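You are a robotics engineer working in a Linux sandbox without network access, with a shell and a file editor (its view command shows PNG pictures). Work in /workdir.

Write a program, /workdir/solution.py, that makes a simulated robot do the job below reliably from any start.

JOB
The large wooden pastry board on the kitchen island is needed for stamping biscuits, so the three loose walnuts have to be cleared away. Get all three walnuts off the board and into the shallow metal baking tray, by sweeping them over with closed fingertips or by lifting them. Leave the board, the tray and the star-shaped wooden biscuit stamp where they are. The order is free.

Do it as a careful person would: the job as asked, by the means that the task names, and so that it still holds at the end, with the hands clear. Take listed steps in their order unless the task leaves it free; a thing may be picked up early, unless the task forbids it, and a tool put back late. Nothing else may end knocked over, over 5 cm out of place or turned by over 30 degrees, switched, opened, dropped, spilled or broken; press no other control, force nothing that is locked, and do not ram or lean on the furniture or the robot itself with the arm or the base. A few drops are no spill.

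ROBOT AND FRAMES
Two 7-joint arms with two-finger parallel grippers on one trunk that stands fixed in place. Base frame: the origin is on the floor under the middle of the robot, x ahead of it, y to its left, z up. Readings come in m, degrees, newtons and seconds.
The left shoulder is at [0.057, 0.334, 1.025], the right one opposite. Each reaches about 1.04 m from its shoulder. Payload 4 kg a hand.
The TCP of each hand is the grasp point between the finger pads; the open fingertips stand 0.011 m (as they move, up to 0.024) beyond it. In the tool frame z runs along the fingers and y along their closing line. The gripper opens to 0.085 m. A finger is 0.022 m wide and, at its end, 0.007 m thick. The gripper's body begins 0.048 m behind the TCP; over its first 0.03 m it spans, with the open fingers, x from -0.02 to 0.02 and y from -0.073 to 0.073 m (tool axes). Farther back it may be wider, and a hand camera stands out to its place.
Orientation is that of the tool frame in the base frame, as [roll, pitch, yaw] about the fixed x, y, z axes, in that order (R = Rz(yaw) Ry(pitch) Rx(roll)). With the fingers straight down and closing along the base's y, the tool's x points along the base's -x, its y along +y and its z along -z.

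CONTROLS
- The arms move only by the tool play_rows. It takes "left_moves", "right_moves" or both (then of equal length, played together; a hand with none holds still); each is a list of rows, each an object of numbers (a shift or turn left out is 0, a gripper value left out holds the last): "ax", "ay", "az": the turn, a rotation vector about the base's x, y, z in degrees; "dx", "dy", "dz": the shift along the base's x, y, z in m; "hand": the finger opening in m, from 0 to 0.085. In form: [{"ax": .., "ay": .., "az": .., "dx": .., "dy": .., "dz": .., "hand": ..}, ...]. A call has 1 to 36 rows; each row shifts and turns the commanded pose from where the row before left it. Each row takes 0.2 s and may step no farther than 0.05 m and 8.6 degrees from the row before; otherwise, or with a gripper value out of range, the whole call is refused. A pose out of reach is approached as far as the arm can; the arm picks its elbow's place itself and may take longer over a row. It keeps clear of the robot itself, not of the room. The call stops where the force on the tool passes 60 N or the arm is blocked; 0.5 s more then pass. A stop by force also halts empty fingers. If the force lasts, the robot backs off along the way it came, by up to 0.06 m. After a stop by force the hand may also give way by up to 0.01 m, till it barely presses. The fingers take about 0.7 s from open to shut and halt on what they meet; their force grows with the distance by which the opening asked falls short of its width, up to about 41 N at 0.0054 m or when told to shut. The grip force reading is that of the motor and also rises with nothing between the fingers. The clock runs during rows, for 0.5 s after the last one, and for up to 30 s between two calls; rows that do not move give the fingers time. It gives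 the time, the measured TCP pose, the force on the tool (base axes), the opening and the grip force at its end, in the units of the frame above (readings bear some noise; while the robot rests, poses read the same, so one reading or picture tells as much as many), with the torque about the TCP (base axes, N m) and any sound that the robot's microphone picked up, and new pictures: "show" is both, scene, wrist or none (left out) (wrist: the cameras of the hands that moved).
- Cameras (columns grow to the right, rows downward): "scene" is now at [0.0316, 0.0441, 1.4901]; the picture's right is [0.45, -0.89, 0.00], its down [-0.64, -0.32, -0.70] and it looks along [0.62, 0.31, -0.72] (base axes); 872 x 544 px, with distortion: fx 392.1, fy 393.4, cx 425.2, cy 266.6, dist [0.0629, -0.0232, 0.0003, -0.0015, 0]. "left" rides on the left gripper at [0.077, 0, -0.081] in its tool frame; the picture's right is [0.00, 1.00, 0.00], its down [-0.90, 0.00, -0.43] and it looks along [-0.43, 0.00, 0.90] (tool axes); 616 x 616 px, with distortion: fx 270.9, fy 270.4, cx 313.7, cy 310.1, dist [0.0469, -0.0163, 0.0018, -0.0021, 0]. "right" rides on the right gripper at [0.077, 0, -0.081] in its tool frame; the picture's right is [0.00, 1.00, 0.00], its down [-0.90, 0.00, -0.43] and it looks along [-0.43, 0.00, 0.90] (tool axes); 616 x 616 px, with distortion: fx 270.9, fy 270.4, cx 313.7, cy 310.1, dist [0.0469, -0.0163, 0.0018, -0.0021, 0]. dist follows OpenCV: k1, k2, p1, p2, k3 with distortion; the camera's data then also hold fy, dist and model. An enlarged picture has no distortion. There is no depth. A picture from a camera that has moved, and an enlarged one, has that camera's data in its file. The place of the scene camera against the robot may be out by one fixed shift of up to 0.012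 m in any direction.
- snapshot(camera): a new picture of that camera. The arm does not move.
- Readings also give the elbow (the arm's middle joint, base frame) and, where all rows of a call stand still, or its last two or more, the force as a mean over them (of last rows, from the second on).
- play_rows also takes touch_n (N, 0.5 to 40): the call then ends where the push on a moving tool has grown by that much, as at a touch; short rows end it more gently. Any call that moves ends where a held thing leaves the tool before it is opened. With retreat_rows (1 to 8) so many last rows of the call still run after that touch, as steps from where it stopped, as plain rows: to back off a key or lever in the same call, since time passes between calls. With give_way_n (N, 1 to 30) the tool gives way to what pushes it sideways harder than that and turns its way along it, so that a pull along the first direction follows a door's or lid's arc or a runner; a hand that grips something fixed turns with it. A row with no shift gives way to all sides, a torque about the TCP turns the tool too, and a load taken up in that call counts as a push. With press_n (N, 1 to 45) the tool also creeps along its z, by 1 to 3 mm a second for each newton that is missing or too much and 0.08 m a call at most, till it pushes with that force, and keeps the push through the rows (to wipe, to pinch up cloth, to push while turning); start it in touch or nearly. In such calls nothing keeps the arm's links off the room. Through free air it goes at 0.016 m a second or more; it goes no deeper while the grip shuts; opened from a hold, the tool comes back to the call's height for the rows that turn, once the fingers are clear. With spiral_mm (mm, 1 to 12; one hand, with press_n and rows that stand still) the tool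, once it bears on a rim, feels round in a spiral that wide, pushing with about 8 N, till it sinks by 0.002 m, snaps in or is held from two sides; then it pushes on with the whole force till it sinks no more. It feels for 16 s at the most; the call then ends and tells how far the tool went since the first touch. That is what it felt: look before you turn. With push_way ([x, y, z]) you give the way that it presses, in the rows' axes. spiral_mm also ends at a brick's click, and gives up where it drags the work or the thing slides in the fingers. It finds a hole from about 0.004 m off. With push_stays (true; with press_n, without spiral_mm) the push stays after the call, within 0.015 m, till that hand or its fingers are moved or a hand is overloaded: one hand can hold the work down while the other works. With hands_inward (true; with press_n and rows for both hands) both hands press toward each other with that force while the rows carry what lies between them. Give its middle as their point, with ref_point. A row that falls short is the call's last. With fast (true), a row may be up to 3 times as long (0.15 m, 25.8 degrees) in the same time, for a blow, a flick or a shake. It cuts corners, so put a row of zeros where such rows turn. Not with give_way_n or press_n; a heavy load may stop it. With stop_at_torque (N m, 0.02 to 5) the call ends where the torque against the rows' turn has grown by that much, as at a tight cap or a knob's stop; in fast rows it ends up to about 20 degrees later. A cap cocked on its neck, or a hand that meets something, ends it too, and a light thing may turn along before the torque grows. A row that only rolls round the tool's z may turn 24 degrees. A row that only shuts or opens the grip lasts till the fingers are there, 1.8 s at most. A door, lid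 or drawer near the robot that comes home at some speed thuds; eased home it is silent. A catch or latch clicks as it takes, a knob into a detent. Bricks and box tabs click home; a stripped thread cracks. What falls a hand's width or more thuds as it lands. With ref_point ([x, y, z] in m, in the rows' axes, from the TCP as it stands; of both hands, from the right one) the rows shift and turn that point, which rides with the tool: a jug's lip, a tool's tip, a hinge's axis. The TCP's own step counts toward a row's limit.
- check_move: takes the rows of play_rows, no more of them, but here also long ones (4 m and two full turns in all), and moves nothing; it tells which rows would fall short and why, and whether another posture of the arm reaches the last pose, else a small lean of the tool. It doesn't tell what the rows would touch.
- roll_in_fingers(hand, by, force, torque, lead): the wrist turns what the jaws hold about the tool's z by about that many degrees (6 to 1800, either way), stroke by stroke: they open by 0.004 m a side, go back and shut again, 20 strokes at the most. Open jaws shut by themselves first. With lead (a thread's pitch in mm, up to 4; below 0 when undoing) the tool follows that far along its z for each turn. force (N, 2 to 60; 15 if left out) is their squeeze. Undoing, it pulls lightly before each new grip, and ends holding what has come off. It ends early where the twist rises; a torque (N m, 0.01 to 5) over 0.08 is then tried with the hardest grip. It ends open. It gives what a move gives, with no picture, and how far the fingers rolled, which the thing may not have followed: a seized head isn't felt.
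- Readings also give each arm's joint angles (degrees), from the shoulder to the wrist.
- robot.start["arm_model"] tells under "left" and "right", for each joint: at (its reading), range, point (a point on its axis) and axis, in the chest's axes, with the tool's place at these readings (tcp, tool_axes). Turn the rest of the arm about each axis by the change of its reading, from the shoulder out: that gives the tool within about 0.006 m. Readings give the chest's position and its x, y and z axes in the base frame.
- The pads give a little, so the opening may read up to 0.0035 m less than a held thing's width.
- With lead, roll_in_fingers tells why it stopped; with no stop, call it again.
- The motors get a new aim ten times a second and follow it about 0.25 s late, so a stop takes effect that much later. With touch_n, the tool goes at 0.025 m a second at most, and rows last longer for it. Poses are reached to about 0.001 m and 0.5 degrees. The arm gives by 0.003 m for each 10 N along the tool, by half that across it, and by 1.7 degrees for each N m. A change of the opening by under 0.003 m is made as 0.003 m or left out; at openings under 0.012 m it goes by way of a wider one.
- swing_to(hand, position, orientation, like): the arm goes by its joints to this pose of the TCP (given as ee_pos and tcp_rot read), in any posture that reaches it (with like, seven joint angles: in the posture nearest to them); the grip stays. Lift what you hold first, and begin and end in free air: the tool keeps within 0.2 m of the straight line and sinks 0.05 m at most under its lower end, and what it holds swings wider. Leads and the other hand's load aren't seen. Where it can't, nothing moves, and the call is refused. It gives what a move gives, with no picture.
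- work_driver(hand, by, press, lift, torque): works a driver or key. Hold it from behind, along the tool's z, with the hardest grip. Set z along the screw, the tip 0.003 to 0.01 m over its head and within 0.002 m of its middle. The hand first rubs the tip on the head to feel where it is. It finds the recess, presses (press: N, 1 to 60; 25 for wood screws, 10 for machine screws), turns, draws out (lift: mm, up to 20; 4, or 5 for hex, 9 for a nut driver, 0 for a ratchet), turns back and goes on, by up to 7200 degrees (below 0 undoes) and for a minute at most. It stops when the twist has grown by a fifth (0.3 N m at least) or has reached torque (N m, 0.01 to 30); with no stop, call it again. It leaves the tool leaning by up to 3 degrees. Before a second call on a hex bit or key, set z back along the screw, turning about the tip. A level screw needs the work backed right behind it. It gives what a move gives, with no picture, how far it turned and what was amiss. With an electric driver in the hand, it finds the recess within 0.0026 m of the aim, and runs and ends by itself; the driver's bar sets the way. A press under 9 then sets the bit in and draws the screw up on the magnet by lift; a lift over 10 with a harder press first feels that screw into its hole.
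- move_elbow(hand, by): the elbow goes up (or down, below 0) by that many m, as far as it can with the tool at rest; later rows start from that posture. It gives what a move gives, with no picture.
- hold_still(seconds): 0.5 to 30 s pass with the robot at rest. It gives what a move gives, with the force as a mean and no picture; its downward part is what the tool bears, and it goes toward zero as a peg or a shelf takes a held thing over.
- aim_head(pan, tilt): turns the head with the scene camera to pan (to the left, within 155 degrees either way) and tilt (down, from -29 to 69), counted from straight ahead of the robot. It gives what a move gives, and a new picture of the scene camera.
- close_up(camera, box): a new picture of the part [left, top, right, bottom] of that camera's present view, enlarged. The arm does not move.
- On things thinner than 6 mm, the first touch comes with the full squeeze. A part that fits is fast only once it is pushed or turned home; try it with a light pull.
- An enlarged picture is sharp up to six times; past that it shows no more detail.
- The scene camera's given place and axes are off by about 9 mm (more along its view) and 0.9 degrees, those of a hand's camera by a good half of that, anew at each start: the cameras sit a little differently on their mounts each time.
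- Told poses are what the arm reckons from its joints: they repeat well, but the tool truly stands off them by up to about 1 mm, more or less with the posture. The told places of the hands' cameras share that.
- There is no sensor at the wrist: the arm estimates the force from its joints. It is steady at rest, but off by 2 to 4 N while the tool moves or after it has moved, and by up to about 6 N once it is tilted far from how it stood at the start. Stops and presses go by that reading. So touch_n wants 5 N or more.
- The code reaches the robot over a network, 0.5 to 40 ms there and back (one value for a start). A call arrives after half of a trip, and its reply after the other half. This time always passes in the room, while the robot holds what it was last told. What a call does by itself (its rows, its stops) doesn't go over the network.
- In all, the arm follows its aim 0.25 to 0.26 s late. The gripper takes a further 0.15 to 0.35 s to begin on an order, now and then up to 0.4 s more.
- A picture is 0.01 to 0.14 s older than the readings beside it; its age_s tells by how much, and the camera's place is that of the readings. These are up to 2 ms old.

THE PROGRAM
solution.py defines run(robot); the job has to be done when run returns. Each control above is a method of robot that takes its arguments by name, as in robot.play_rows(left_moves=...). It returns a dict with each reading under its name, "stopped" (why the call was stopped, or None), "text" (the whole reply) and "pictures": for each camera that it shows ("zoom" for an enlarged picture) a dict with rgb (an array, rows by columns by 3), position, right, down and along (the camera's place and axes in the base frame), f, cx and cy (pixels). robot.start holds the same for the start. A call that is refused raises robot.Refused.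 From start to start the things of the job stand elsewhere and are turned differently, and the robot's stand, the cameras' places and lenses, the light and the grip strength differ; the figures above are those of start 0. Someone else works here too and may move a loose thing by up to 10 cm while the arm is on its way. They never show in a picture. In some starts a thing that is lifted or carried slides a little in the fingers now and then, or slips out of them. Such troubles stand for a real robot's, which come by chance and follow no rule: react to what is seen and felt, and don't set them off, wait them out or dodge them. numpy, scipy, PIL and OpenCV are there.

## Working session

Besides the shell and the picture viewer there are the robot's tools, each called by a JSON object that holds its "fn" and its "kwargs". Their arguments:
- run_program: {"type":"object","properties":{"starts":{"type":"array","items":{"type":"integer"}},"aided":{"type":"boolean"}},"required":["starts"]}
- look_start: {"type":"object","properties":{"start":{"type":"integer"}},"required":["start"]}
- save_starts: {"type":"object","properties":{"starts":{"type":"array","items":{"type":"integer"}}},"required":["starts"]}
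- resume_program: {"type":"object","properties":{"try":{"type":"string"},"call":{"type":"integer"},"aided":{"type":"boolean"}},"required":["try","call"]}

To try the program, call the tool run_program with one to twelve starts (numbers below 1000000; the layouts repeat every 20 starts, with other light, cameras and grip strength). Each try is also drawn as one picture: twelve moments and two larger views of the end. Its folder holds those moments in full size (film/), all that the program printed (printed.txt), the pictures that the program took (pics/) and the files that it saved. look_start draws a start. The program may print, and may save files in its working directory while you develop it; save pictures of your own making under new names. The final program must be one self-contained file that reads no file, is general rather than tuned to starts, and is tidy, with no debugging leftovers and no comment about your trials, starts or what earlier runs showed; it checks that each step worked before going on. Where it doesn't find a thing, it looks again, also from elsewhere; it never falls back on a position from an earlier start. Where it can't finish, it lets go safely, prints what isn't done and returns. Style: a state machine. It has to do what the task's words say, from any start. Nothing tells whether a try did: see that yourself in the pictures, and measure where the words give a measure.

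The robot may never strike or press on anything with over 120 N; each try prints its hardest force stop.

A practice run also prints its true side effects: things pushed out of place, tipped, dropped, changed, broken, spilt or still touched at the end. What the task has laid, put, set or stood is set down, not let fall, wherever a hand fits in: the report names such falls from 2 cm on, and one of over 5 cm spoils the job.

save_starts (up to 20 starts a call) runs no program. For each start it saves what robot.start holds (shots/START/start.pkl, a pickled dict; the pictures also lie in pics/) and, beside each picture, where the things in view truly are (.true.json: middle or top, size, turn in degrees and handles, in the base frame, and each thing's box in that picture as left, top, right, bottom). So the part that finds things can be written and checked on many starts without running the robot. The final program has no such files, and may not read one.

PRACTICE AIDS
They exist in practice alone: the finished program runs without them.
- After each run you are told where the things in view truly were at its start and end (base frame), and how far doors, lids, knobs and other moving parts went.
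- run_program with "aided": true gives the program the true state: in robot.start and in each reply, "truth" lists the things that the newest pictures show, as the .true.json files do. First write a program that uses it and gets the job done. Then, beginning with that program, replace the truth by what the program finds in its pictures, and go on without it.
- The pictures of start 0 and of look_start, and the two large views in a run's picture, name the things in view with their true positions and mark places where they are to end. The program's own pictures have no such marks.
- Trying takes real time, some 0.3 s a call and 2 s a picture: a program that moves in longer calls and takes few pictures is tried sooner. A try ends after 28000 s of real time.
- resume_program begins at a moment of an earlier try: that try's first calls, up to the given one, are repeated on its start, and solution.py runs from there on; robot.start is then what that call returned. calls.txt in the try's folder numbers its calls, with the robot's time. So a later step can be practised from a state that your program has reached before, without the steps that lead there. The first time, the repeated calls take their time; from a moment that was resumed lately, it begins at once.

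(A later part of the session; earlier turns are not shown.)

View /workdir/m_sc.png

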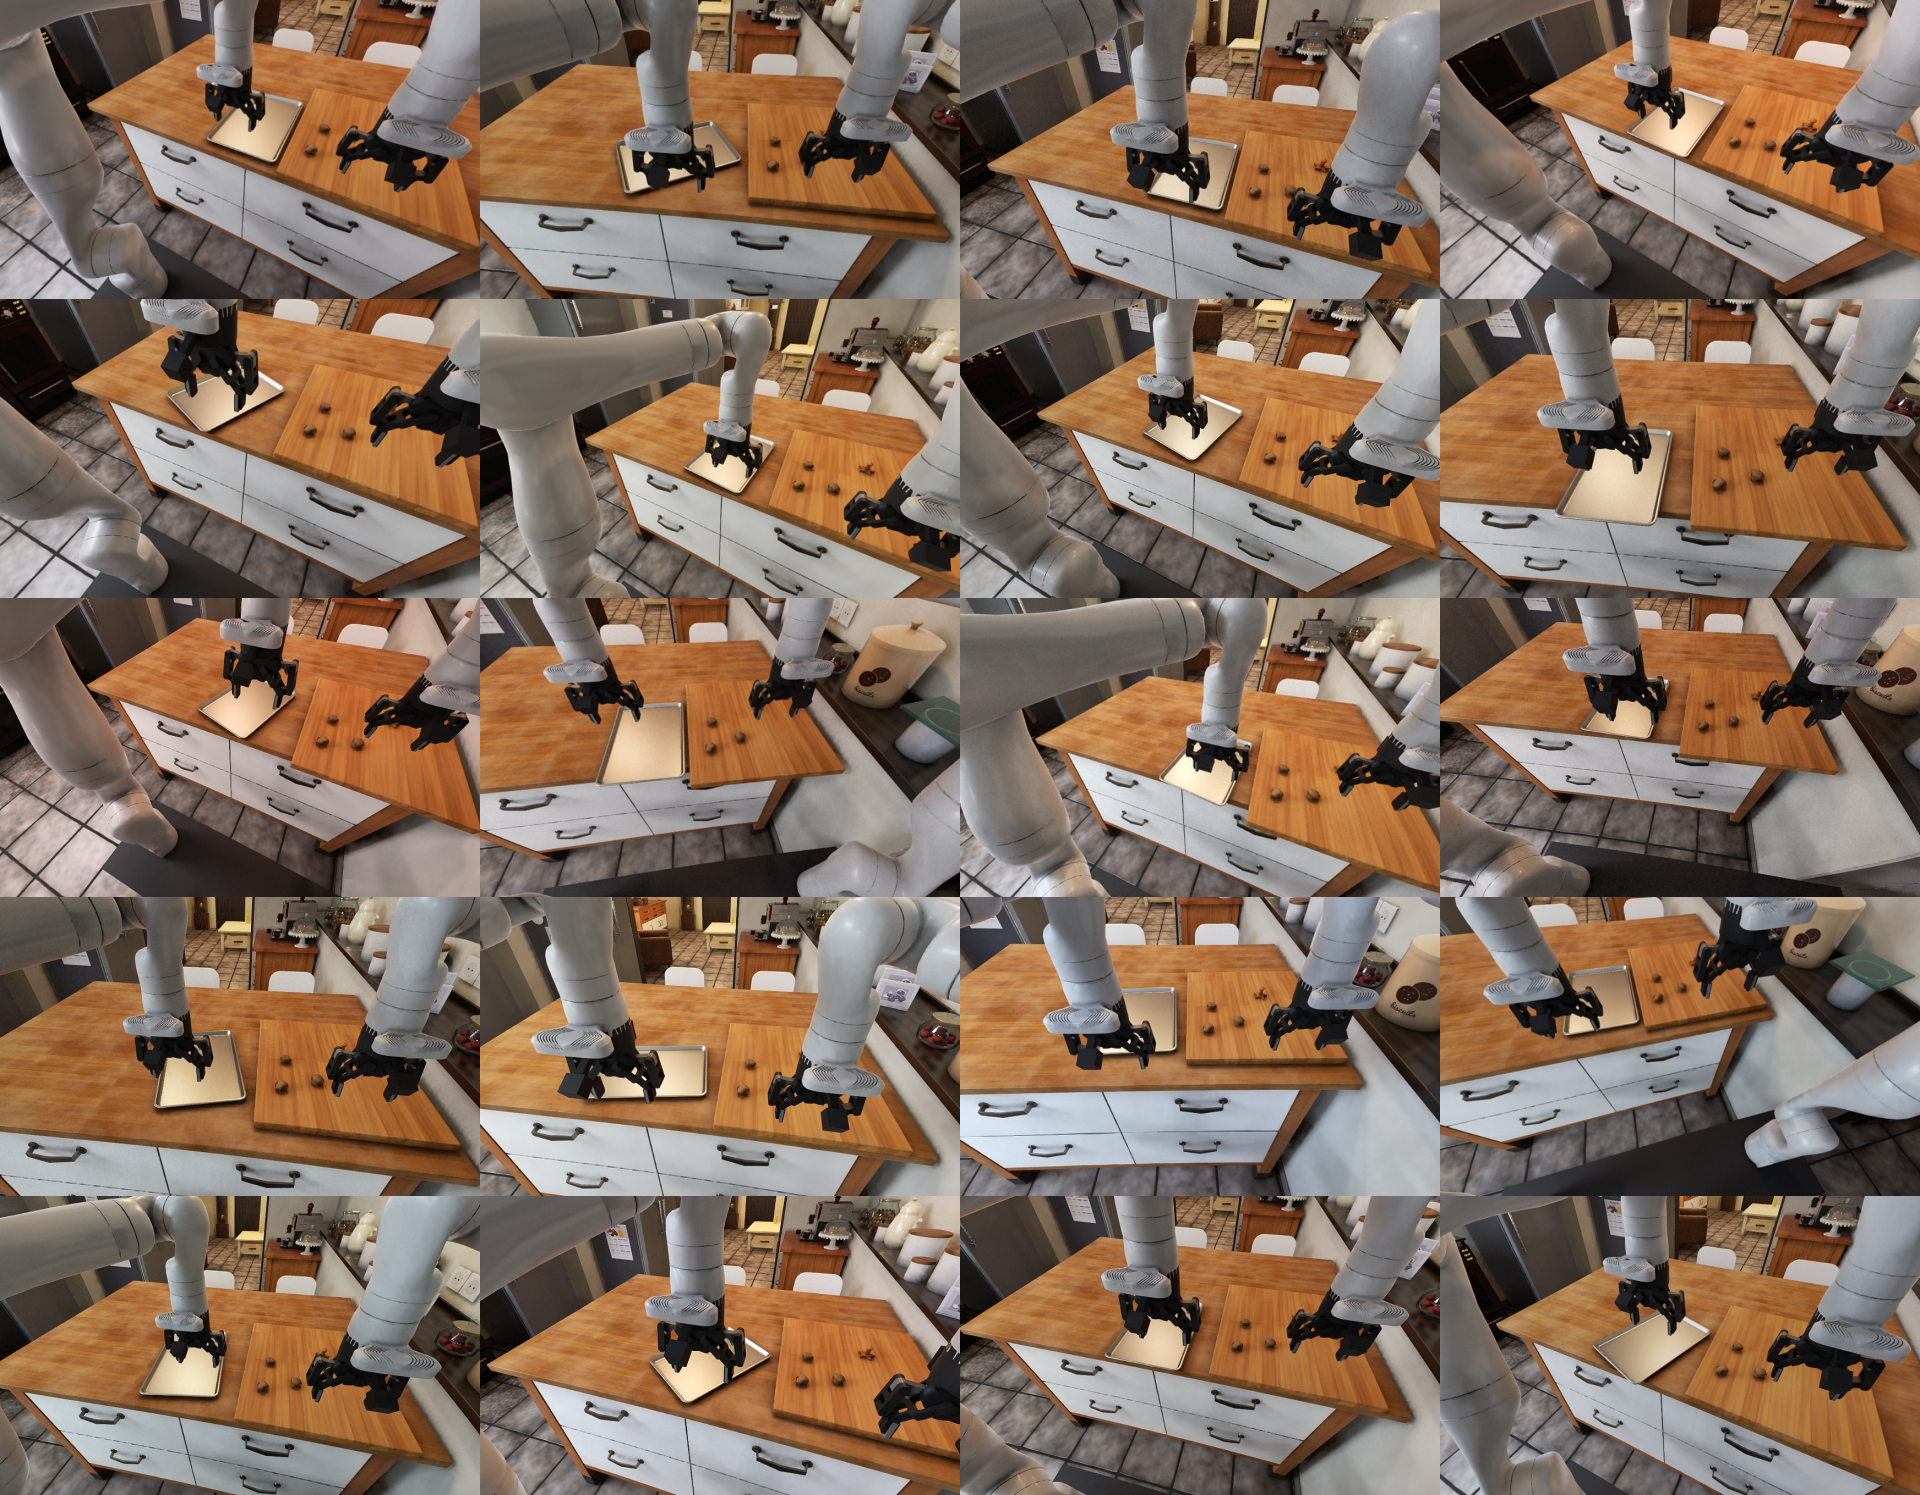

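View /workdir/m_r.png

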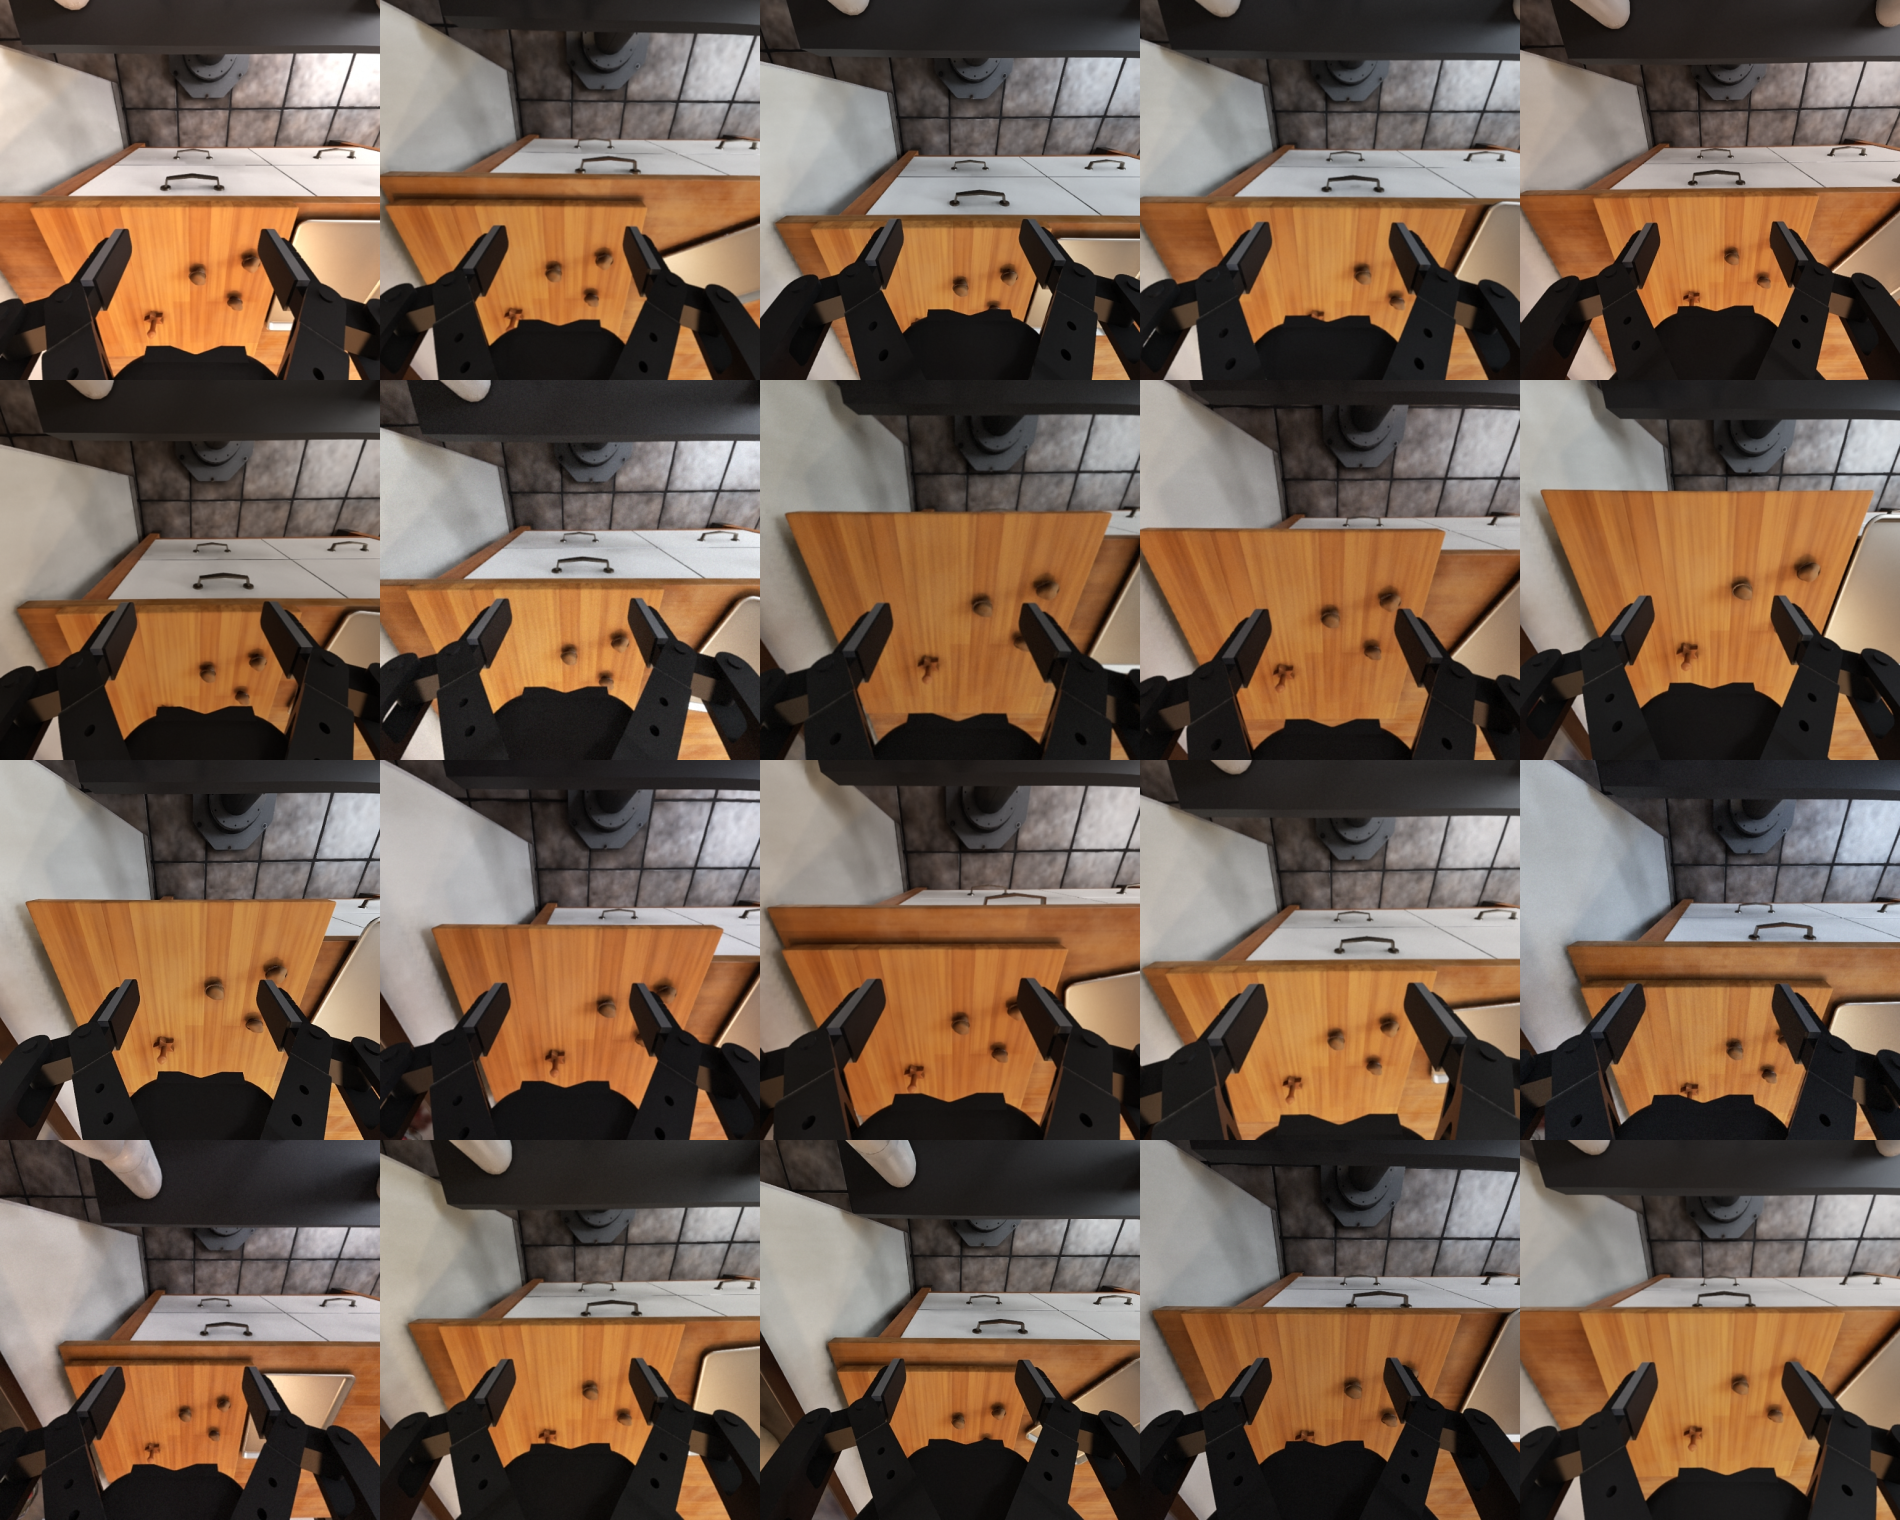

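```bash
cd /workdir; cat > crop.py <<'E'
import pickle,json,numpy as np,cv2
rows=[]
for i in [0,7,9,11,14,18]:
    s=pickle.load(open(f'shots/{i}/start.pkl','rb'))
    im=s['pictures']['right']['rgb']
    b=[t['box'] for t in json.load(open(f'shots/{i}/pics/000_right.true.json'))['things'] if t['name']=='walnut' and 'box' in t]
    b=sorted(b,key=lambda b:b[0])[0]
    cx,cy=(b[0]+b[2])//2,(b[1]+b[3])//2
    c=im[cy-50:cy+100,cx-110:cx+90]
    c=cv2.resize(c,(600,450),interpolation=cv2.INTER_CUBIC)
    rows.append(c)
M=np.vstack([np.hstack(rows[:3]),np.hstack(rows[3:])])
cv2.imwrite('m.png',M[...,::-1])
from scipy.spatial.transform import Rotation as R
for i in range(20):
    s=pickle.load(open(f'shots/{i}/start.pkl','rb'))
    for h in ['left','right']:
        p=s['pictures'][h];Rm=R.from_euler('xyz',s[h+'_tcp_rot'],degrees=True).as_matrix()
        print(i,h,np.round(Rm.T@(p['position']-s[h+'_ee_pos']),3),np.round(Rm.T@p['along'],2),p['f'],p['rgb'].shape,s[h+'_joint angles'],s[h+'_elbow'][1])
E
python3 crop.py
```

```text
0 left [ 0.078 -0.    -0.081] [-0.43  0.    0.9 ] 270.9 (616, 616, 3) [-36.2, 14.8, -69.7, 79.7, 13.9, 94.8, 148.3] 0.3981
0 right [ 0.076 -0.    -0.081] [-0.43  0.    0.9 ] 270.9 (616, 616, 3) [37.6, 11.1, -1.4, 74.7, 0.3, 94.2, 141.1] -0.2849
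1 left [ 0.078  0.    -0.081] [-0.43  0.    0.9 ] 270.9 (616, 616, 3) [33.0, 6.9, -2.5, 79.7, 0.3, 93.4, 144.5] 0.307
1 right [ 0.077 -0.001 -0.081] [-0.43 -0.    0.9 ] 270.9 (616, 616, 3) [-6.1, 12.5, -35.8, 75.4, 7.3, 94.2, 151.5] -0.3459
2 left [ 0.076  0.001 -0.081] [-0.43 -0.    0.9 ] 270.9 (616, 616, 3) [30.6, 1.2, 1.1, 75.9, 0.0, 102.9, 150.5] 0.33
2 right [ 0.078 -0.    -0.081] [-0.43 -0.    0.9 ] 270.9 (616, 616, 3) [35.4, 7.9, -0.6, 78.7, 0.1, 93.5, 144.0] -0.3009
3 left [ 0.076 -0.    -0.081] [-0.43  0.    0.9 ] 270.9 (616, 616, 3) [2.2, 0.8, -8.6, 86.4, 0.1, 92.8, 169.2] 0.3349
3 right [ 0.077  0.001 -0.081] [-0.43 -0.    0.9 ] 270.9 (616, 616, 3) [36.0, 9.6, -1.8, 76.5, 0.4, 93.9, 142.3] -0.2928
4 left [ 0.078  0.    -0.081] [-0.43  0.    0.9 ] 270.9 (616, 616, 3) [58.2, -6.8, 29.2, 77.3, 3.5, 108.6, 151.9] 0.3729
4 right [ 0.077 -0.001 -0.082] [-0.43  0.    0.9 ] 270.9 (616, 616, 3) [36.2, 10.4, -1.6, 67.6, 0.3, 102.0, 142.3] -0.289
5 left [ 0.077  0.001 -0.081] [-0.43  0.    0.9 ] 270.9 (616, 616, 3) [-9.6, 11.9, -38.7, 76.4, 7.5, 94.1, 152.1] 0.35
5 right [ 0.077 -0.001 -0.081] [-0.43 -0.    0.9 ] 270.9 (616, 616, 3) [29.0, 6.6, -6.8, 80.2, 0.8, 93.2, 144.3] -0.312
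6 left [ 0.076  0.001 -0.081] [-0.43 -0.    0.9 ] 270.9 (616, 616, 3) [-3.6, 5.4, -21.5, 81.9, 2.1, 93.0, 162.2] 0.338
6 right [ 0.078 -0.    -0.082] [-0.43  0.    0.9 ] 270.9 (616, 616, 3) [36.5, 7.1, 1.2, 79.5, -0.2, 93.4, 144.7] -0.3029
7 left [ 0.078  0.001 -0.081] [-0.43 -0.    0.9 ] 270.9 (616, 616, 3) [31.5, 1.8, 0.9, 79.9, 0.0, 98.1, 149.4] 0.3269
7 right [ 0.077 -0.001 -0.081] [-0.43 -0.    0.9 ] 270.9 (616, 616, 3) [-35.5, 15.0, -69.5, 79.6, 14.1, 94.8, 147.9] -0.3979
8 left [ 0.078 -0.001 -0.081] [-0.43  0.    0.9 ] 270.9 (616, 616, 3) [30.8, 6.6, -3.2, 66.7, 0.4, 106.7, 146.1] 0.31
8 right [ 0.076  0.    -0.081] [-0.43  0.    0.9 ] 270.9 (616, 616, 3) [-0.1, 14.7, -32.8, 72.6, 7.9, 95.0, 148.9] -0.3372
9 left [ 0.079 -0.001 -0.081] [-0.43 -0.    0.9 ] 270.9 (616, 616, 3) [-1.8, 14.6, -34.6, 72.9, 8.2, 94.9, 148.8] 0.3398
9 right [ 0.076 -0.    -0.081] [-0.43  0.    0.9 ] 270.9 (616, 616, 3) [-36.5, 14.7, -69.9, 80.0, 14.0, 94.7, 148.5] -0.398
10 left [ 0.078  0.    -0.081] [-0.43 -0.    0.9 ] 270.9 (616, 616, 3) [30.9, 7.4, -5.6, 79.1, 0.8, 93.4, 143.6] 0.3072
10 right [ 0.076 -0.    -0.081] [-0.43 -0.    0.9 ] 270.9 (616, 616, 3) [-20.3, 12.3, -50.4, 77.7, 9.5, 94.2, 151.2] -0.3669
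11 left [ 0.076  0.    -0.081] [-0.43  0.    0.9 ] 270.9 (616, 616, 3) [30.3, 3.3, -1.5, 77.0, 0.1, 99.7, 148.3] 0.323
11 right [ 0.077  0.    -0.081] [-0.43  0.    0.9 ] 270.9 (616, 616, 3) [-9.0, 12.6, -39.0, 75.9, 8.0, 94.4, 151.2] -0.35
12 left [ 0.078 -0.    -0.081] [-0.43  0.    0.9 ] 270.9 (616, 616, 3) [2.3, 13.3, -27.8, 73.6, 6.2, 94.6, 151.2] 0.332
12 right [ 0.077 -0.    -0.081] [-0.43  0.    0.9 ] 270.9 (616, 616, 3) [-10.2, 13.4, -41.8, 75.4, 8.9, 94.5, 149.9] -0.3531
13 left [ 0.078 -0.001 -0.081] [-0.43 -0.    0.9 ] 270.9 (616, 616, 3) [34.5, -2.2, 7.3, 80.4, 0.4, 101.8, 152.7] 0.343
13 right [ 0.077  0.    -0.081] [-0.43  0.    0.9 ] 270.9 (616, 616, 3) [12.1, 7.1, -26.0, 80.3, 3.1, 93.2, 142.3] -0.3262
14 left [ 0.076 -0.001 -0.081] [-0.43  0.    0.9 ] 270.9 (616, 616, 3) [11.4, 6.9, -26.6, 80.6, 3.1, 93.2, 142.4] 0.3268
14 right [ 0.077  0.001 -0.081] [-0.43 -0.    0.9 ] 270.9 (616, 616, 3) [-37.3, 15.6, -72.1, 79.8, 14.8, 95.0, 147.3] -0.4029
15 left [ 0.077 -0.001 -0.081] [-0.43 -0.    0.9 ] 270.9 (616, 616, 3) [33.0, 6.8, -2.4, 79.9, 0.3, 93.3, 144.7] 0.3079
15 right [ 0.076  0.    -0.081] [-0.43 -0.    0.9 ] 270.9 (616, 616, 3) [85.3, -7.0, 51.2, 76.0, 5.7, 108.4, 147.4] -0.3771
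16 left [ 0.076 -0.001 -0.081] [-0.43  0.    0.9 ] 270.9 (616, 616, 3) [-0.2, 14.2, -32.0, 73.2, 7.4, 94.8, 149.7] 0.3373
16 right [ 0.077  0.    -0.081] [-0.43  0.    0.9 ] 270.9 (616, 616, 3) [32.3, 3.6, 0.2, 78.2, 0.0, 98.2, 147.8] -0.32
17 left [ 0.077  0.001 -0.081] [-0.43 -0.    0.9 ] 270.9 (616, 616, 3) [32.4, 4.6, 1.0, 68.1, -0.1, 107.4, 148.5] 0.316
17 right [ 0.077 -0.001 -0.081] [-0.43 -0.    0.9 ] 270.9 (616, 616, 3) [33.8, -0.3, 5.4, 77.7, 0.0, 102.5, 151.6] -0.335
18 left [ 0.075  0.    -0.081] [-0.43 -0.    0.9 ] 270.9 (616, 616, 3) [27.1, 4.3, -5.3, 73.6, 0.3, 102.2, 147.5] 0.321
18 right [ 0.078  0.    -0.081] [-0.43 -0.    0.9 ] 270.9 (616, 616, 3) [-0.3, 14.4, -32.7, 72.8, 7.9, 94.8, 149.1] -0.337
19 left [ 0.076  0.    -0.081] [-0.43  0.    0.9 ] 270.9 (616, 616, 3) [-48.1, 21.2, -92.7, 73.4, 22.2, 106.4, 141.9] 0.4469
19 right [ 0.077  0.001 -0.081] [-0.43  0.    0.9 ] 270.9 (616, 616, 3) [39.2, 13.8, -1.8, 66.2, 0.5, 100.0, 139.2] -0.2711
```

View /workdir/m.png

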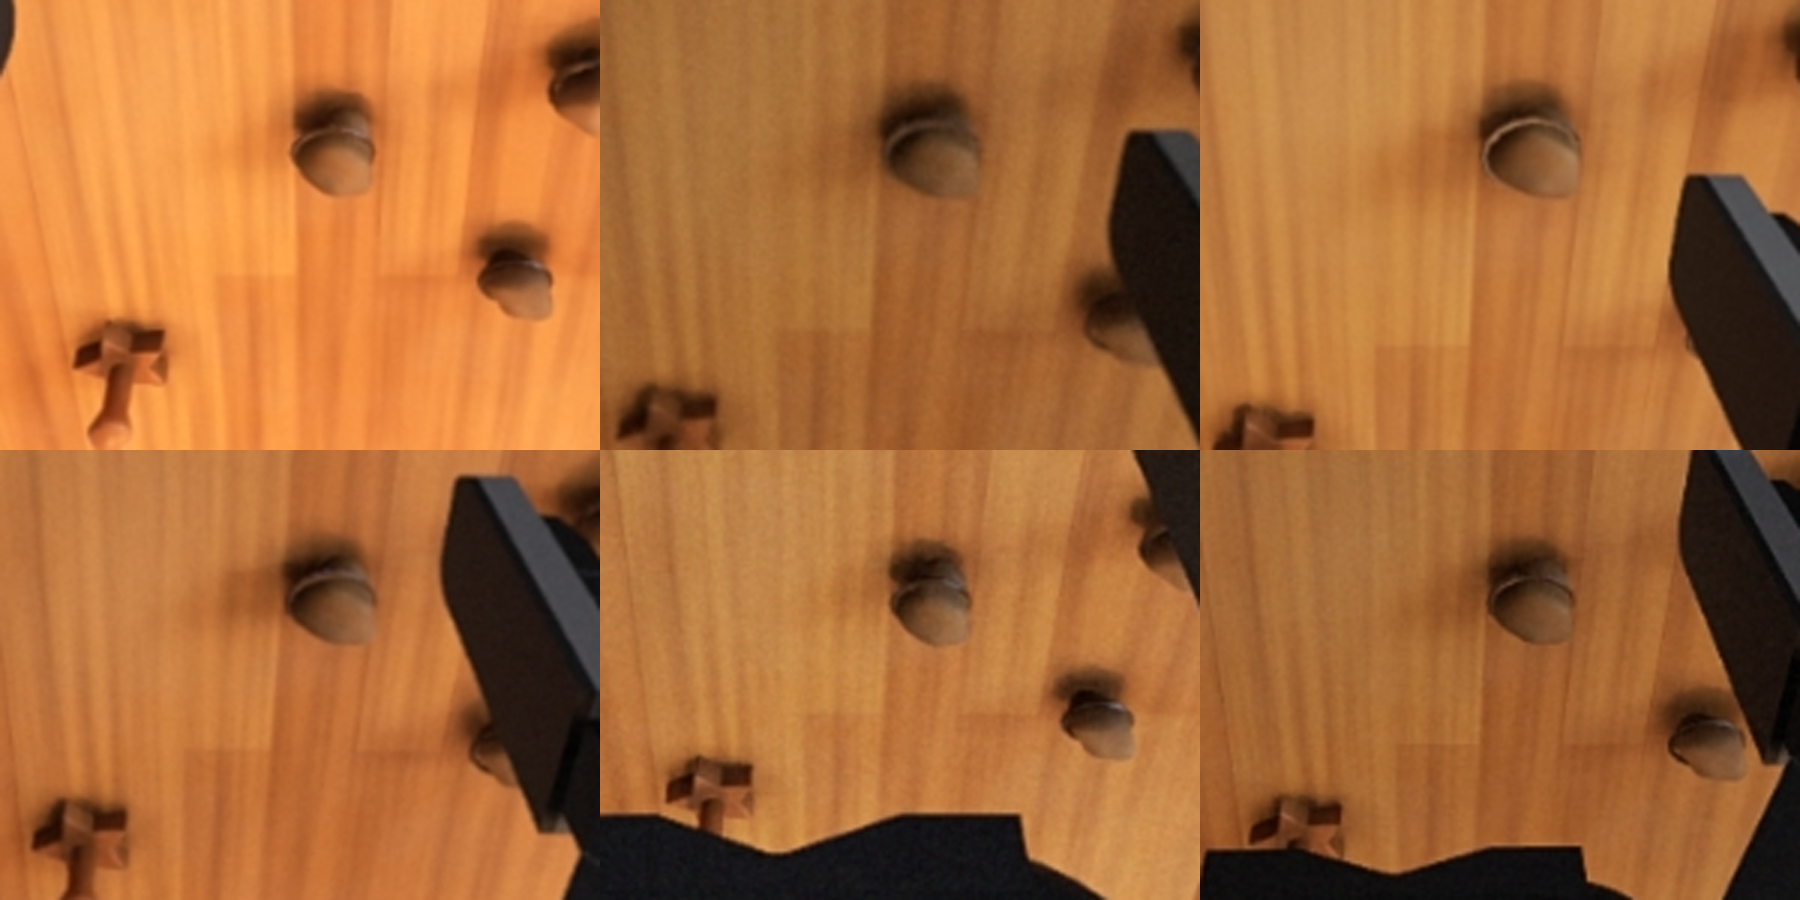

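```bash
cd /workdir; cat > solution.py <<'E'
import numpy as np, pickle
from scipy.spatial.transform import Rotation as R
def tool(az,tilt):
    a,t=np.radians([az,tilt])
    out=np.array([np.cos(a),np.sin(a),0]);up=np.array([0,0,1.])
    z=out*np.sin(t)-up*np.cos(t);x=out*np.cos(t)+up*np.sin(t)
    return np.column_stack([x,np.cross(z,x),z])
def run(robot):
    log=[]
    def keep(n,r):
        log.append((n,r));print('--',n);print(r['text'][:900]);return r
    s=robot.start
    def rows(h,pos,Rm,hand=None):
        p0=np.array(s[h+'_ee_pos']);R0=R.from_euler('xyz',s[h+'_tcp_rot'],degrees=True)
        d=np.array(pos)-p0
        w=np.zeros(3) if Rm is None else (R.from_matrix(Rm)*R0.inv()).as_rotvec(degrees=True)
        n=int(max(1,np.ceil(np.linalg.norm(d)/.03),np.ceil(np.linalg.norm(w)/7)))
        row=dict(zip(['dx','dy','dz','ax','ay','az'],map(float,np.r_[d,w]/n)))
        if hand is not None: row['hand']=hand
        return [row]*n
    keep('head right',robot.aim_head(pan=-70,tilt=25))
    s=keep('park',robot.play_rows(right_moves=rows('right',[0.25,-0.30,1.22],None),show='scene'))
    s=keep('swing',robot.swing_to(hand='left',position=[0.5,0.2,1.27],orientation=R.from_matrix(tool(-15,20)).as_euler('xyz',degrees=True).tolist(),like=[15,15,0,60,0,80,0]))
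    keep('head',robot.aim_head(pan=0,tilt=42))
    keep('snap',robot.snapshot(camera='left'))
    s=keep('m1',robot.play_rows(left_moves=rows('left',[0.52,0.0,1.25],tool(-30,25)),show='both'))
    s=keep('m2',robot.play_rows(left_moves=rows('left',[0.55,0.0,1.08],tool(-30,30)),show='both'))
    keep('zoom',robot.close_up(camera='left',box=[160,200,460,500]))
    for p,az,t in [([0.7,-0.2,1.0],-40,35),([0.7,-0.2,1.0],-40,45),([0.75,-0.28,1.0],-40,50),([0.75,-0.28,1.0],-40,60),([0.42,-0.05,1.0],-45,30)]:
        r=robot.check_move(left_moves=rows('left',p,tool(az,t)));print(p,az,t,{k:v for k,v in r.items() if k!='pictures'})
    pickle.dump(log,open('log.pkl','wb'))
E
```

```text
(no output)
```

{"fn": "run_program", "kwargs": {"starts": [9], "aided": true}}

```text
start 9: the program ran to its end; ended at 19 s after 13 calls; force stops 0; side effects: none; picture: runs/002_start9/film.png
truly, at the start (base frame, m): walnut middle [0.45, -0.065, 0.979], turned -90.0 degrees; baking tray middle [0.555, 0.16, 0.944], turned 0.0 degrees; walnut middle [0.58, -0.085, 0.978], turned -90.0 degrees; walnut middle [0.49, -0.175, 0.978], turned -90.0 degrees; pastry board middle [0.6, -0.235, 0.949], turned -90.0 degrees; star biscuit stamp middle [0.66, -0.288, 0.988], turned -90.0 degrees; sugar pot middle [0.289, -0.57, 1.139], turned -85.0 degrees; glass trivet middle [0.289, -0.57, 1.191], turned -80.0 degrees; biscuit barrel middle [0.531, -0.605, 1.172], turned -145.0 degrees; biscuit barrel lid middle [0.531, -0.605, 1.28], turned -43.0 degrees; boiled sweet middle [0.669, -0.55, 1.122], turned 67.0 degrees; boiled sweet middle [0.67, -0.571, 1.115], turned 2.0 degrees; boiled sweet middle [0.667, -0.584, 1.124], turned 95.0 degrees; boiled sweet middle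 [0.675, -0.578, 1.102], turned -67.0 degrees
truly, at the end (base frame, m): walnut middle [0.45, -0.065, 0.979], turned -90.0 degrees; baking tray middle [0.555, 0.16, 0.944], turned 0.0 degrees; walnut middle [0.58, -0.085, 0.978], turned -90.0 degrees; walnut middle [0.49, -0.175, 0.978], turned -90.0 degrees; pastry board middle [0.6, -0.235, 0.949], turned -90.0 degrees; glass trivet middle [0.289, -0.57, 1.191], turned -80.0 degrees; sugar pot middle [0.289, -0.57, 1.139], turned -85.0 degrees; star biscuit stamp middle [0.66, -0.288, 0.988], turned -90.0 degrees; island upper right drawer middle [0.634, -0.038, 0.681], slid to 0.0 (shut 0.0, open 0.44); biscuit barrel lid middle [0.531, -0.605, 1.28], turned -43.0 degrees; biscuit barrel middle [0.531, -0.605, 1.172], turned -145.0 degrees
truly, parts that move: island upper right drawer slides from 0 (shut) to 440 (open) mm: 0 at the start, 0 to 0 on the way, 0 at the end
ot', 'centre': [0.289, -0.57, 1.139], 'size': [0.09, 0.09, 0.098], 'yaw': -85.0, 'tilt': 0, 'foot_top_z': [1.09, 1.188]}, {'name': 'star biscuit stamp', 'centre': [0.66, -0.288, 0.988], 'size': [0.051, 0.053, 0.05], 'yaw': -90.0, 'tilt': 0, 'foot_top_z': [0.963, 1.013]}, {'name': 'island upper right drawer', 'centre': [0.634, -0.038, 0.681], 'handles': [[0.402, -0.038, 0.8]], 'moves': 'slides', 'axis': [-1.0, 0.0, 0.0], 'now': 0.0, 'shut_open': [0.0, 0.44]}, {'name': 'biscuit barrel lid', 'centre': [0.531, -0.605, 1.28], 'size': [0.168, 0.168, 0.066], 'yaw': -43.0, 'tilt': 0, 'foot_top_z': [1.247, 1.313]}, {'name': 'biscuit barrel', 'centre': [0.531, -0.605, 1.172], 'size': [0.164, 0.164, 0.165], 'yaw': -145.0, 'tilt': 0, 'foot_top_z': [1.09, 1.255]}]}
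[0.42, -0.05, 1.0] -45 30 {'stopped': None, 'text': 'every row is in reach', 'every row is in reach': '', 'truth': [{'name': 'walnut', 'centre': [0.45, -0.065, 0.979], 'size': [0.036, 0.031, 0.031], 'yaw': -90.0, 'tilt': 0, 'foot_top_z': [0.963, 0.994]}, {'name': 'baking tray', 'centre': [0.555, 0.16, 0.944], 'size': [0.39, 0.27, 0.018], 'yaw': 0.0, 'tilt': 0, 'foot_top_z': [0.935, 0.953]}, {'name': 'walnut', 'centre': [0.58, -0.085, 0.978], 'size': [0.034, 0.029, 0.029], 'yaw': -90.0, 'tilt': 0, 'foot_top_z': [0.963, 0.992]}, {'name': 'walnut', 'centre': [0.49, -0.175, 0.978], 'size': [0.035, 0.03, 0.03], 'yaw': -90.0, 'tilt': 0, 'foot_top_z': [0.963, 0.993]}, {'name': 'pastry board', 'centre': [0.6, -0.235, 0.949], 'size': [0.49, 0.55, 0.028], 'yaw': -90.0, 'tilt': 0, 'foot_top_z': [0.935, 0.963]}, {'name': 'glass trivet', 'centre': [0.289, -0.57, 1.191], 'size': [0.135, 0.135, 0.007], 'yaw': -80.0, 'tilt': 0, 'foot_top_z': [1.188, 1.195]}, {'name': 'sugar pot', 'centre': [0.289, -0.57, 1.139], 'size': [0.09, 0.09, 0.098], 'yaw': -85.0, 'tilt': 0, 'foot_top_z': [1.09, 1.188]}, {'name': 'star biscuit stamp', 'centre': [0.66, -0.288, 0.988], 'size': [0.051, 0.053, 0.05], 'yaw': -90.0, 'tilt': 0, 'foot_top_z': [0.963, 1.013]}, {'name': 'island upper right drawer', 'centre': [0.634, -0.038, 0.681], 'handles': [[0.402, -0.038, 0.8]], 'moves': 'slides', 'axis': [-1.0, 0.0, 0.0], 'now': 0.0, 'shut_open': [0.0, 0.44]}, {'name': 'biscuit barrel lid', 'centre': [0.531, -0.605, 1.28], 'size': [0.168, 0.168, 0.066], 'yaw': -43.0, 'tilt': 0, 'foot_top_z': [1.247, 1.313]}, {'name': 'biscuit barrel', 'centre': [0.531, -0.605, 1.172], 'size': [0.164, 0.164, 0.165], 'yaw': -145.0, 'tilt': 0, 'foot_top_z': [1.09, 1.255]}]}
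```

```bash
cd /workdir/runs/002_start9; ls . pics film; cat calls.txt; grep -v truth printed.txt | grep -E "^--|left_joint|left_elbow|right_elbow|right_joint|ee_pos|ft_force|stopped" | cut -c1-150; grep -E "^\[0" printed.txt | cut -c1-400
```

```text
.:
calls.txt
film
film.png
log.pkl
pics
printed.txt
solution.py

film:
00_0s.png
01_2s.png
02_2s.png
03_4s.png
04_12s.png
05_12s.png
06_14s.png
07_14s.png
08_17s.png
09_19s.png
10_19s.png
11_19s.png

pics:
000_left.json
000_left.png
000_right.json
000_right.png
000_scene.json
000_scene.png
001_scene.json
001_scene.png
002_scene.json
002_scene.png
005_scene.json
005_scene.png
006_left.json
006_left.png
007_left.json
007_left.png
007_scene.json
007_scene.png
008_left.json
008_left.png
008_scene.json
008_scene.png
009_zoom.json
009_zoom.png
1 1.8 s aim_head
2 4.1 s play_rows
3 12.4 s swing_to
4 14.2 s aim_head
5 14.2 s snapshot
6 16.9 s play_rows
7 19.4 s play_rows
8 19.4 s close_up
9 19.4 s check_move
10 19.4 s check_move
11 19.4 s check_move
12 19.4 s check_move
13 19.4 s check_move
-- head right
left_ee_pos: [0.4269, 0.1719, 1.1514]
left_ft_force: [-0.1, -0.1, 0.1]
left_joint angles: [-1.8, 14.6, -34.6, 72.9, 8.2, 94.9, 148.8]
left_elbow: [0.162, 0.3398, 1.4332]
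right_ee_pos: [0.399, -0.2289, 1.1513]
right_ft_force: [0.0, 0.0, -0.1]
right_joint angles: [-36.5, 14.7, -69.9, 80.0, 14.0, 94.7, 148.5]
right_elbow: [0.1349, -0.398, 1.4329]
-- park
left_ee_pos: [0.4268, 0.1719, 1.1515]
left_ft_force: [-0.1, 0.1, 0.4]
left_joint angles: [-1.8, 14.6, -34.6, 73.0, 8.2, 94.9, 148.8]
left_elbow: [0.162, 0.3398, 1.4332]
right_ee_pos: [0.2504, -0.2996, 1.2198]
right_ft_force: [1.6, -0.2, -1.0]
right_joint angles: [-2.8, -14.8, -6.9, 86.5, -1.9, 108.0, 175.5]
right_elbow: [-0.048, -0.3301, 1.4311]
-- swing
left_ee_pos: [0.5002, 0.1994, 1.2699]
left_ft_force: [-1.3, -0.4, 0.8]
left_joint angles: [14.7, 8.8, -2.9, 58.6, 1.4, 92.8, -1.9]
left_elbow: [0.123, 0.319, 1.4411]
right_ee_pos: [0.2505, -0.2996, 1.2198]
right_ft_force: [1.5, -0.6, -0.3]
right_joint angles: [-2.9, -14.6, -7.2, 86.4, -1.8, 108.1, 175.4]
right_elbow: [-0.0469, -0.3301, 1.432]
-- head
left_ee_pos: [0.5001, 0.1995, 1.2699]
left_ft_force: [-1.4, -0.4, 0.8]
left_joint angles: [14.7, 8.8, -2.9, 58.7, 1.4, 92.8, -1.9]
left_elbow: [0.123, 0.319, 1.4411]
right_ee_pos: [0.2505, -0.2996, 1.2198]
right_ft_force: [1.6, -0.6, -0.3]
right_joint angles: [-2.9, -14.6, -7.2, 86.4, -1.8, 108.1, 175.4]
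right_elbow: [-0.0469, -0.3301, 1.432]
-- snap
-- m1
left_ee_pos: [0.5192, 0.0012, 1.2507]
left_ft_force: [-2.1, -0.3, 1.4]
left_joint angles: [31.4, 19.5, -10.1, 50.6, 7.7, 85.1, -9.6]
left_elbow: [0.1821, 0.2619, 1.422]
right_ee_pos: [0.2504, -0.2996, 1.2198]
right_ft_force: [1.2, -0.3, 1.2]
right_joint angles: [-2.9, -14.6, -7.2, 86.4, -1.8, 108.1, 175.4]
right_elbow: [-0.0469, -0.3301, 1.432]
-- m2
left_ee_pos: [0.5506, -0.0004, 1.079]
left_ft_force: [-1.3, 0.1, 1.0]
left_joint angles: [28.4, 19.0, -9.6, 85.2, 8.9, 46.8, -11.0]
left_elbow: [0.1821, 0.27, 1.4231]
right_ee_pos: [0.2505, -0.2996, 1.2198]
right_ft_force: [0.3, -1.2, 1.0]
right_joint angles: [-2.9, -14.6, -7.2, 86.4, -1.8, 108.1, 175.4]
right_elbow: [-0.0469, -0.3301, 1.432]
-- zoom
[0.7, -0.2, 1.0] -40 35 {'stopped': None, 'text': 'every row is in reach', 'every row is in reach': '', 'truth': [{'name': 'walnut', 'centre': [0.45, -0.065, 0.979], 'size': [0.036, 0.031, 0.031], 'yaw': -90.0, 'tilt': 0, 'foot_top_z': [0.963, 0.994]}, {'name': 'baking tray', 'centre': [0.555, 0.16, 0.944], 'size': [0.39, 0.27, 0.018], 'yaw': 0.0, 'tilt': 0, 'foot_top_z': [0.935, 0.953]}, {'name':
[0.7, -0.2, 1.0] -40 45 {'stopped': None, 'text': 'every row is in reach', 'every row is in reach': '', 'truth': [{'name': 'walnut', 'centre': [0.45, -0.065, 0.979], 'size': [0.036, 0.031, 0.031], 'yaw': -90.0, 'tilt': 0, 'foot_top_z': [0.963, 0.994]}, {'name': 'baking tray', 'centre': [0.555, 0.16, 0.944], 'size': [0.39, 0.27, 0.018], 'yaw': 0.0, 'tilt': 0, 'foot_top_z': [0.935, 0.953]}, {'name':
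[0.75, -0.28, 1.0] -40 50 {'stopped': None, 'text': 'every row is in reach', 'every row is in reach': '', 'truth': [{'name': 'walnut', 'centre': [0.45, -0.065, 0.979], 'size': [0.036, 0.031, 0.031], 'yaw': -90.0, 'tilt': 0, 'foot_top_z': [0.963, 0.994]}, {'name': 'baking tray', 'centre': [0.555, 0.16, 0.944], 'size': [0.39, 0.27, 0.018], 'yaw': 0.0, 'tilt': 0, 'foot_top_z': [0.935, 0.953]}, {'name
[0.75, -0.28, 1.0] -40 60 {'stopped': None, 'text': 'every row is in reach', 'every row is in reach': '', 'truth': [{'name': 'walnut', 'centre': [0.45, -0.065, 0.979], 'size': [0.036, 0.031, 0.031], 'yaw': -90.0, 'tilt': 0, 'foot_top_z': [0.963, 0.994]}, {'name': 'baking tray', 'centre': [0.555, 0.16, 0.944], 'size': [0.39, 0.27, 0.018], 'yaw': 0.0, 'tilt': 0, 'foot_top_z': [0.935, 0.953]}, {'name
[0.42, -0.05, 1.0] -45 30 {'stopped': None, 'text': 'every row is in reach', 'every row is in reach': '', 'truth': [{'name': 'walnut', 'centre': [0.45, -0.065, 0.979], 'size': [0.036, 0.031, 0.031], 'yaw': -90.0, 'tilt': 0, 'foot_top_z': [0.963, 0.994]}, {'name': 'baking tray', 'centre': [0.555, 0.16, 0.944], 'size': [0.39, 0.27, 0.018], 'yaw': 0.0, 'tilt': 0, 'foot_top_z': [0.935, 0.953]}, {'name
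```

View /workdir/runs/002_start9/film.png

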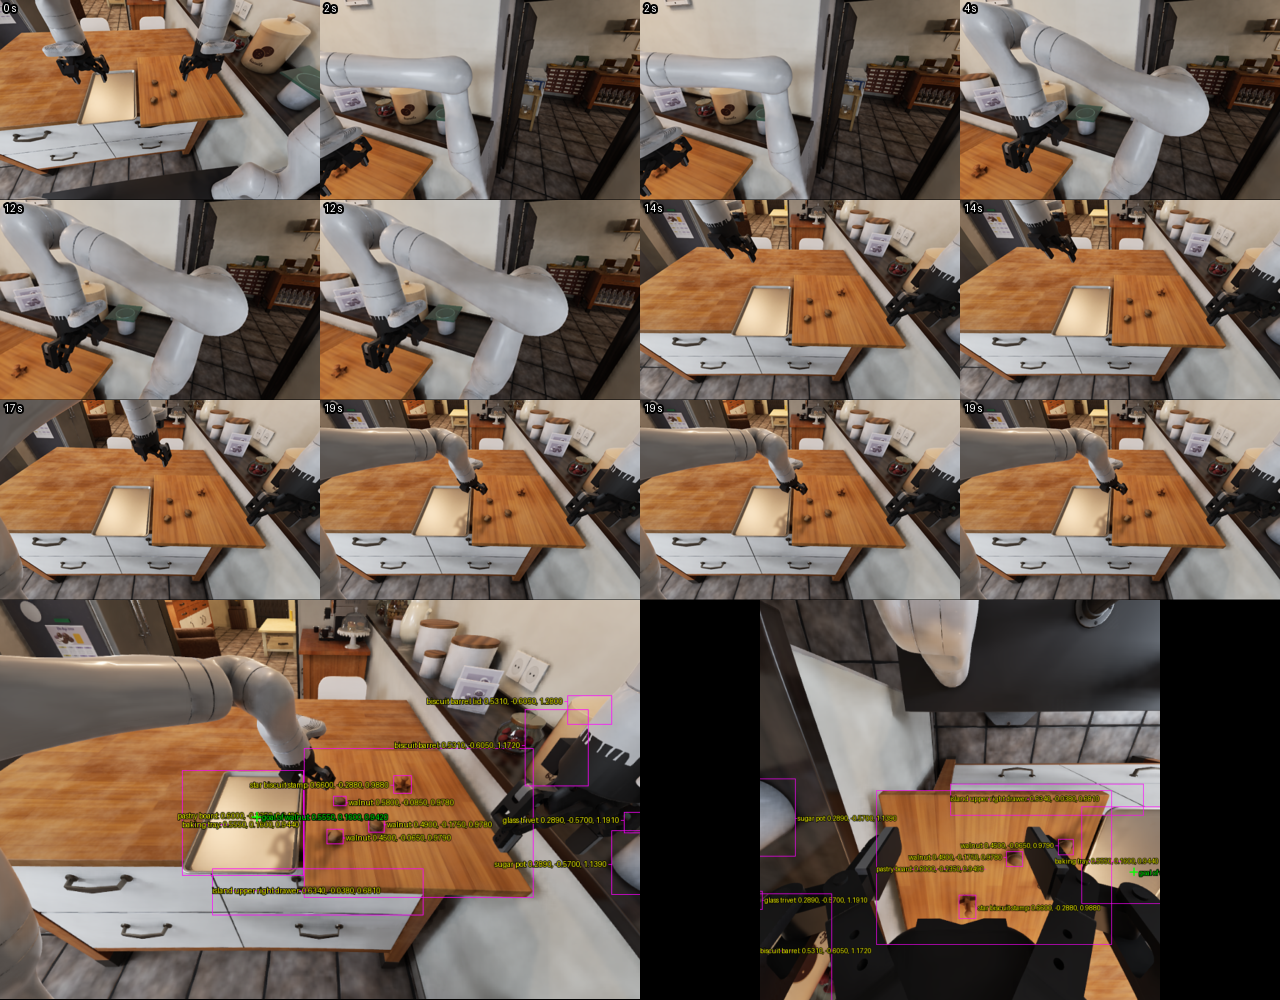

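```bash
cd /workdir/runs/002_start9; python3 -c "
import cv2,numpy as np
a=[cv2.imread(f'pics/{n}.png') for n in ['006_left','007_left','008_left','009_zoom','005_scene']]
print([x.shape for x in a])
z=cv2.resize(a[3],(616,616))
s=np.zeros((616,1232,3),np.uint8);s[:544,:872]=a[4]
cv2.imwrite('/workdir/m.png',np.vstack([np.hstack(a[:3]),np.hstack([z,s])]))
"; cat pics/009_zoom.json
```

```text
[(616, 616, 3), (616, 616, 3), (616, 616, 3), (616, 616, 3), (544, 872, 3)]
{"position": [0.5717, -0.0144, 1.1873], "right": [-0.5028, -0.8644, -0.0037], "down": [-0.8619, 0.5015, -0.075], "along": [0.0666, -0.0345, -0.9972], "f": 563.9, "cx": 314.3, "cy": 228.4, "age_s": 0.031}
```

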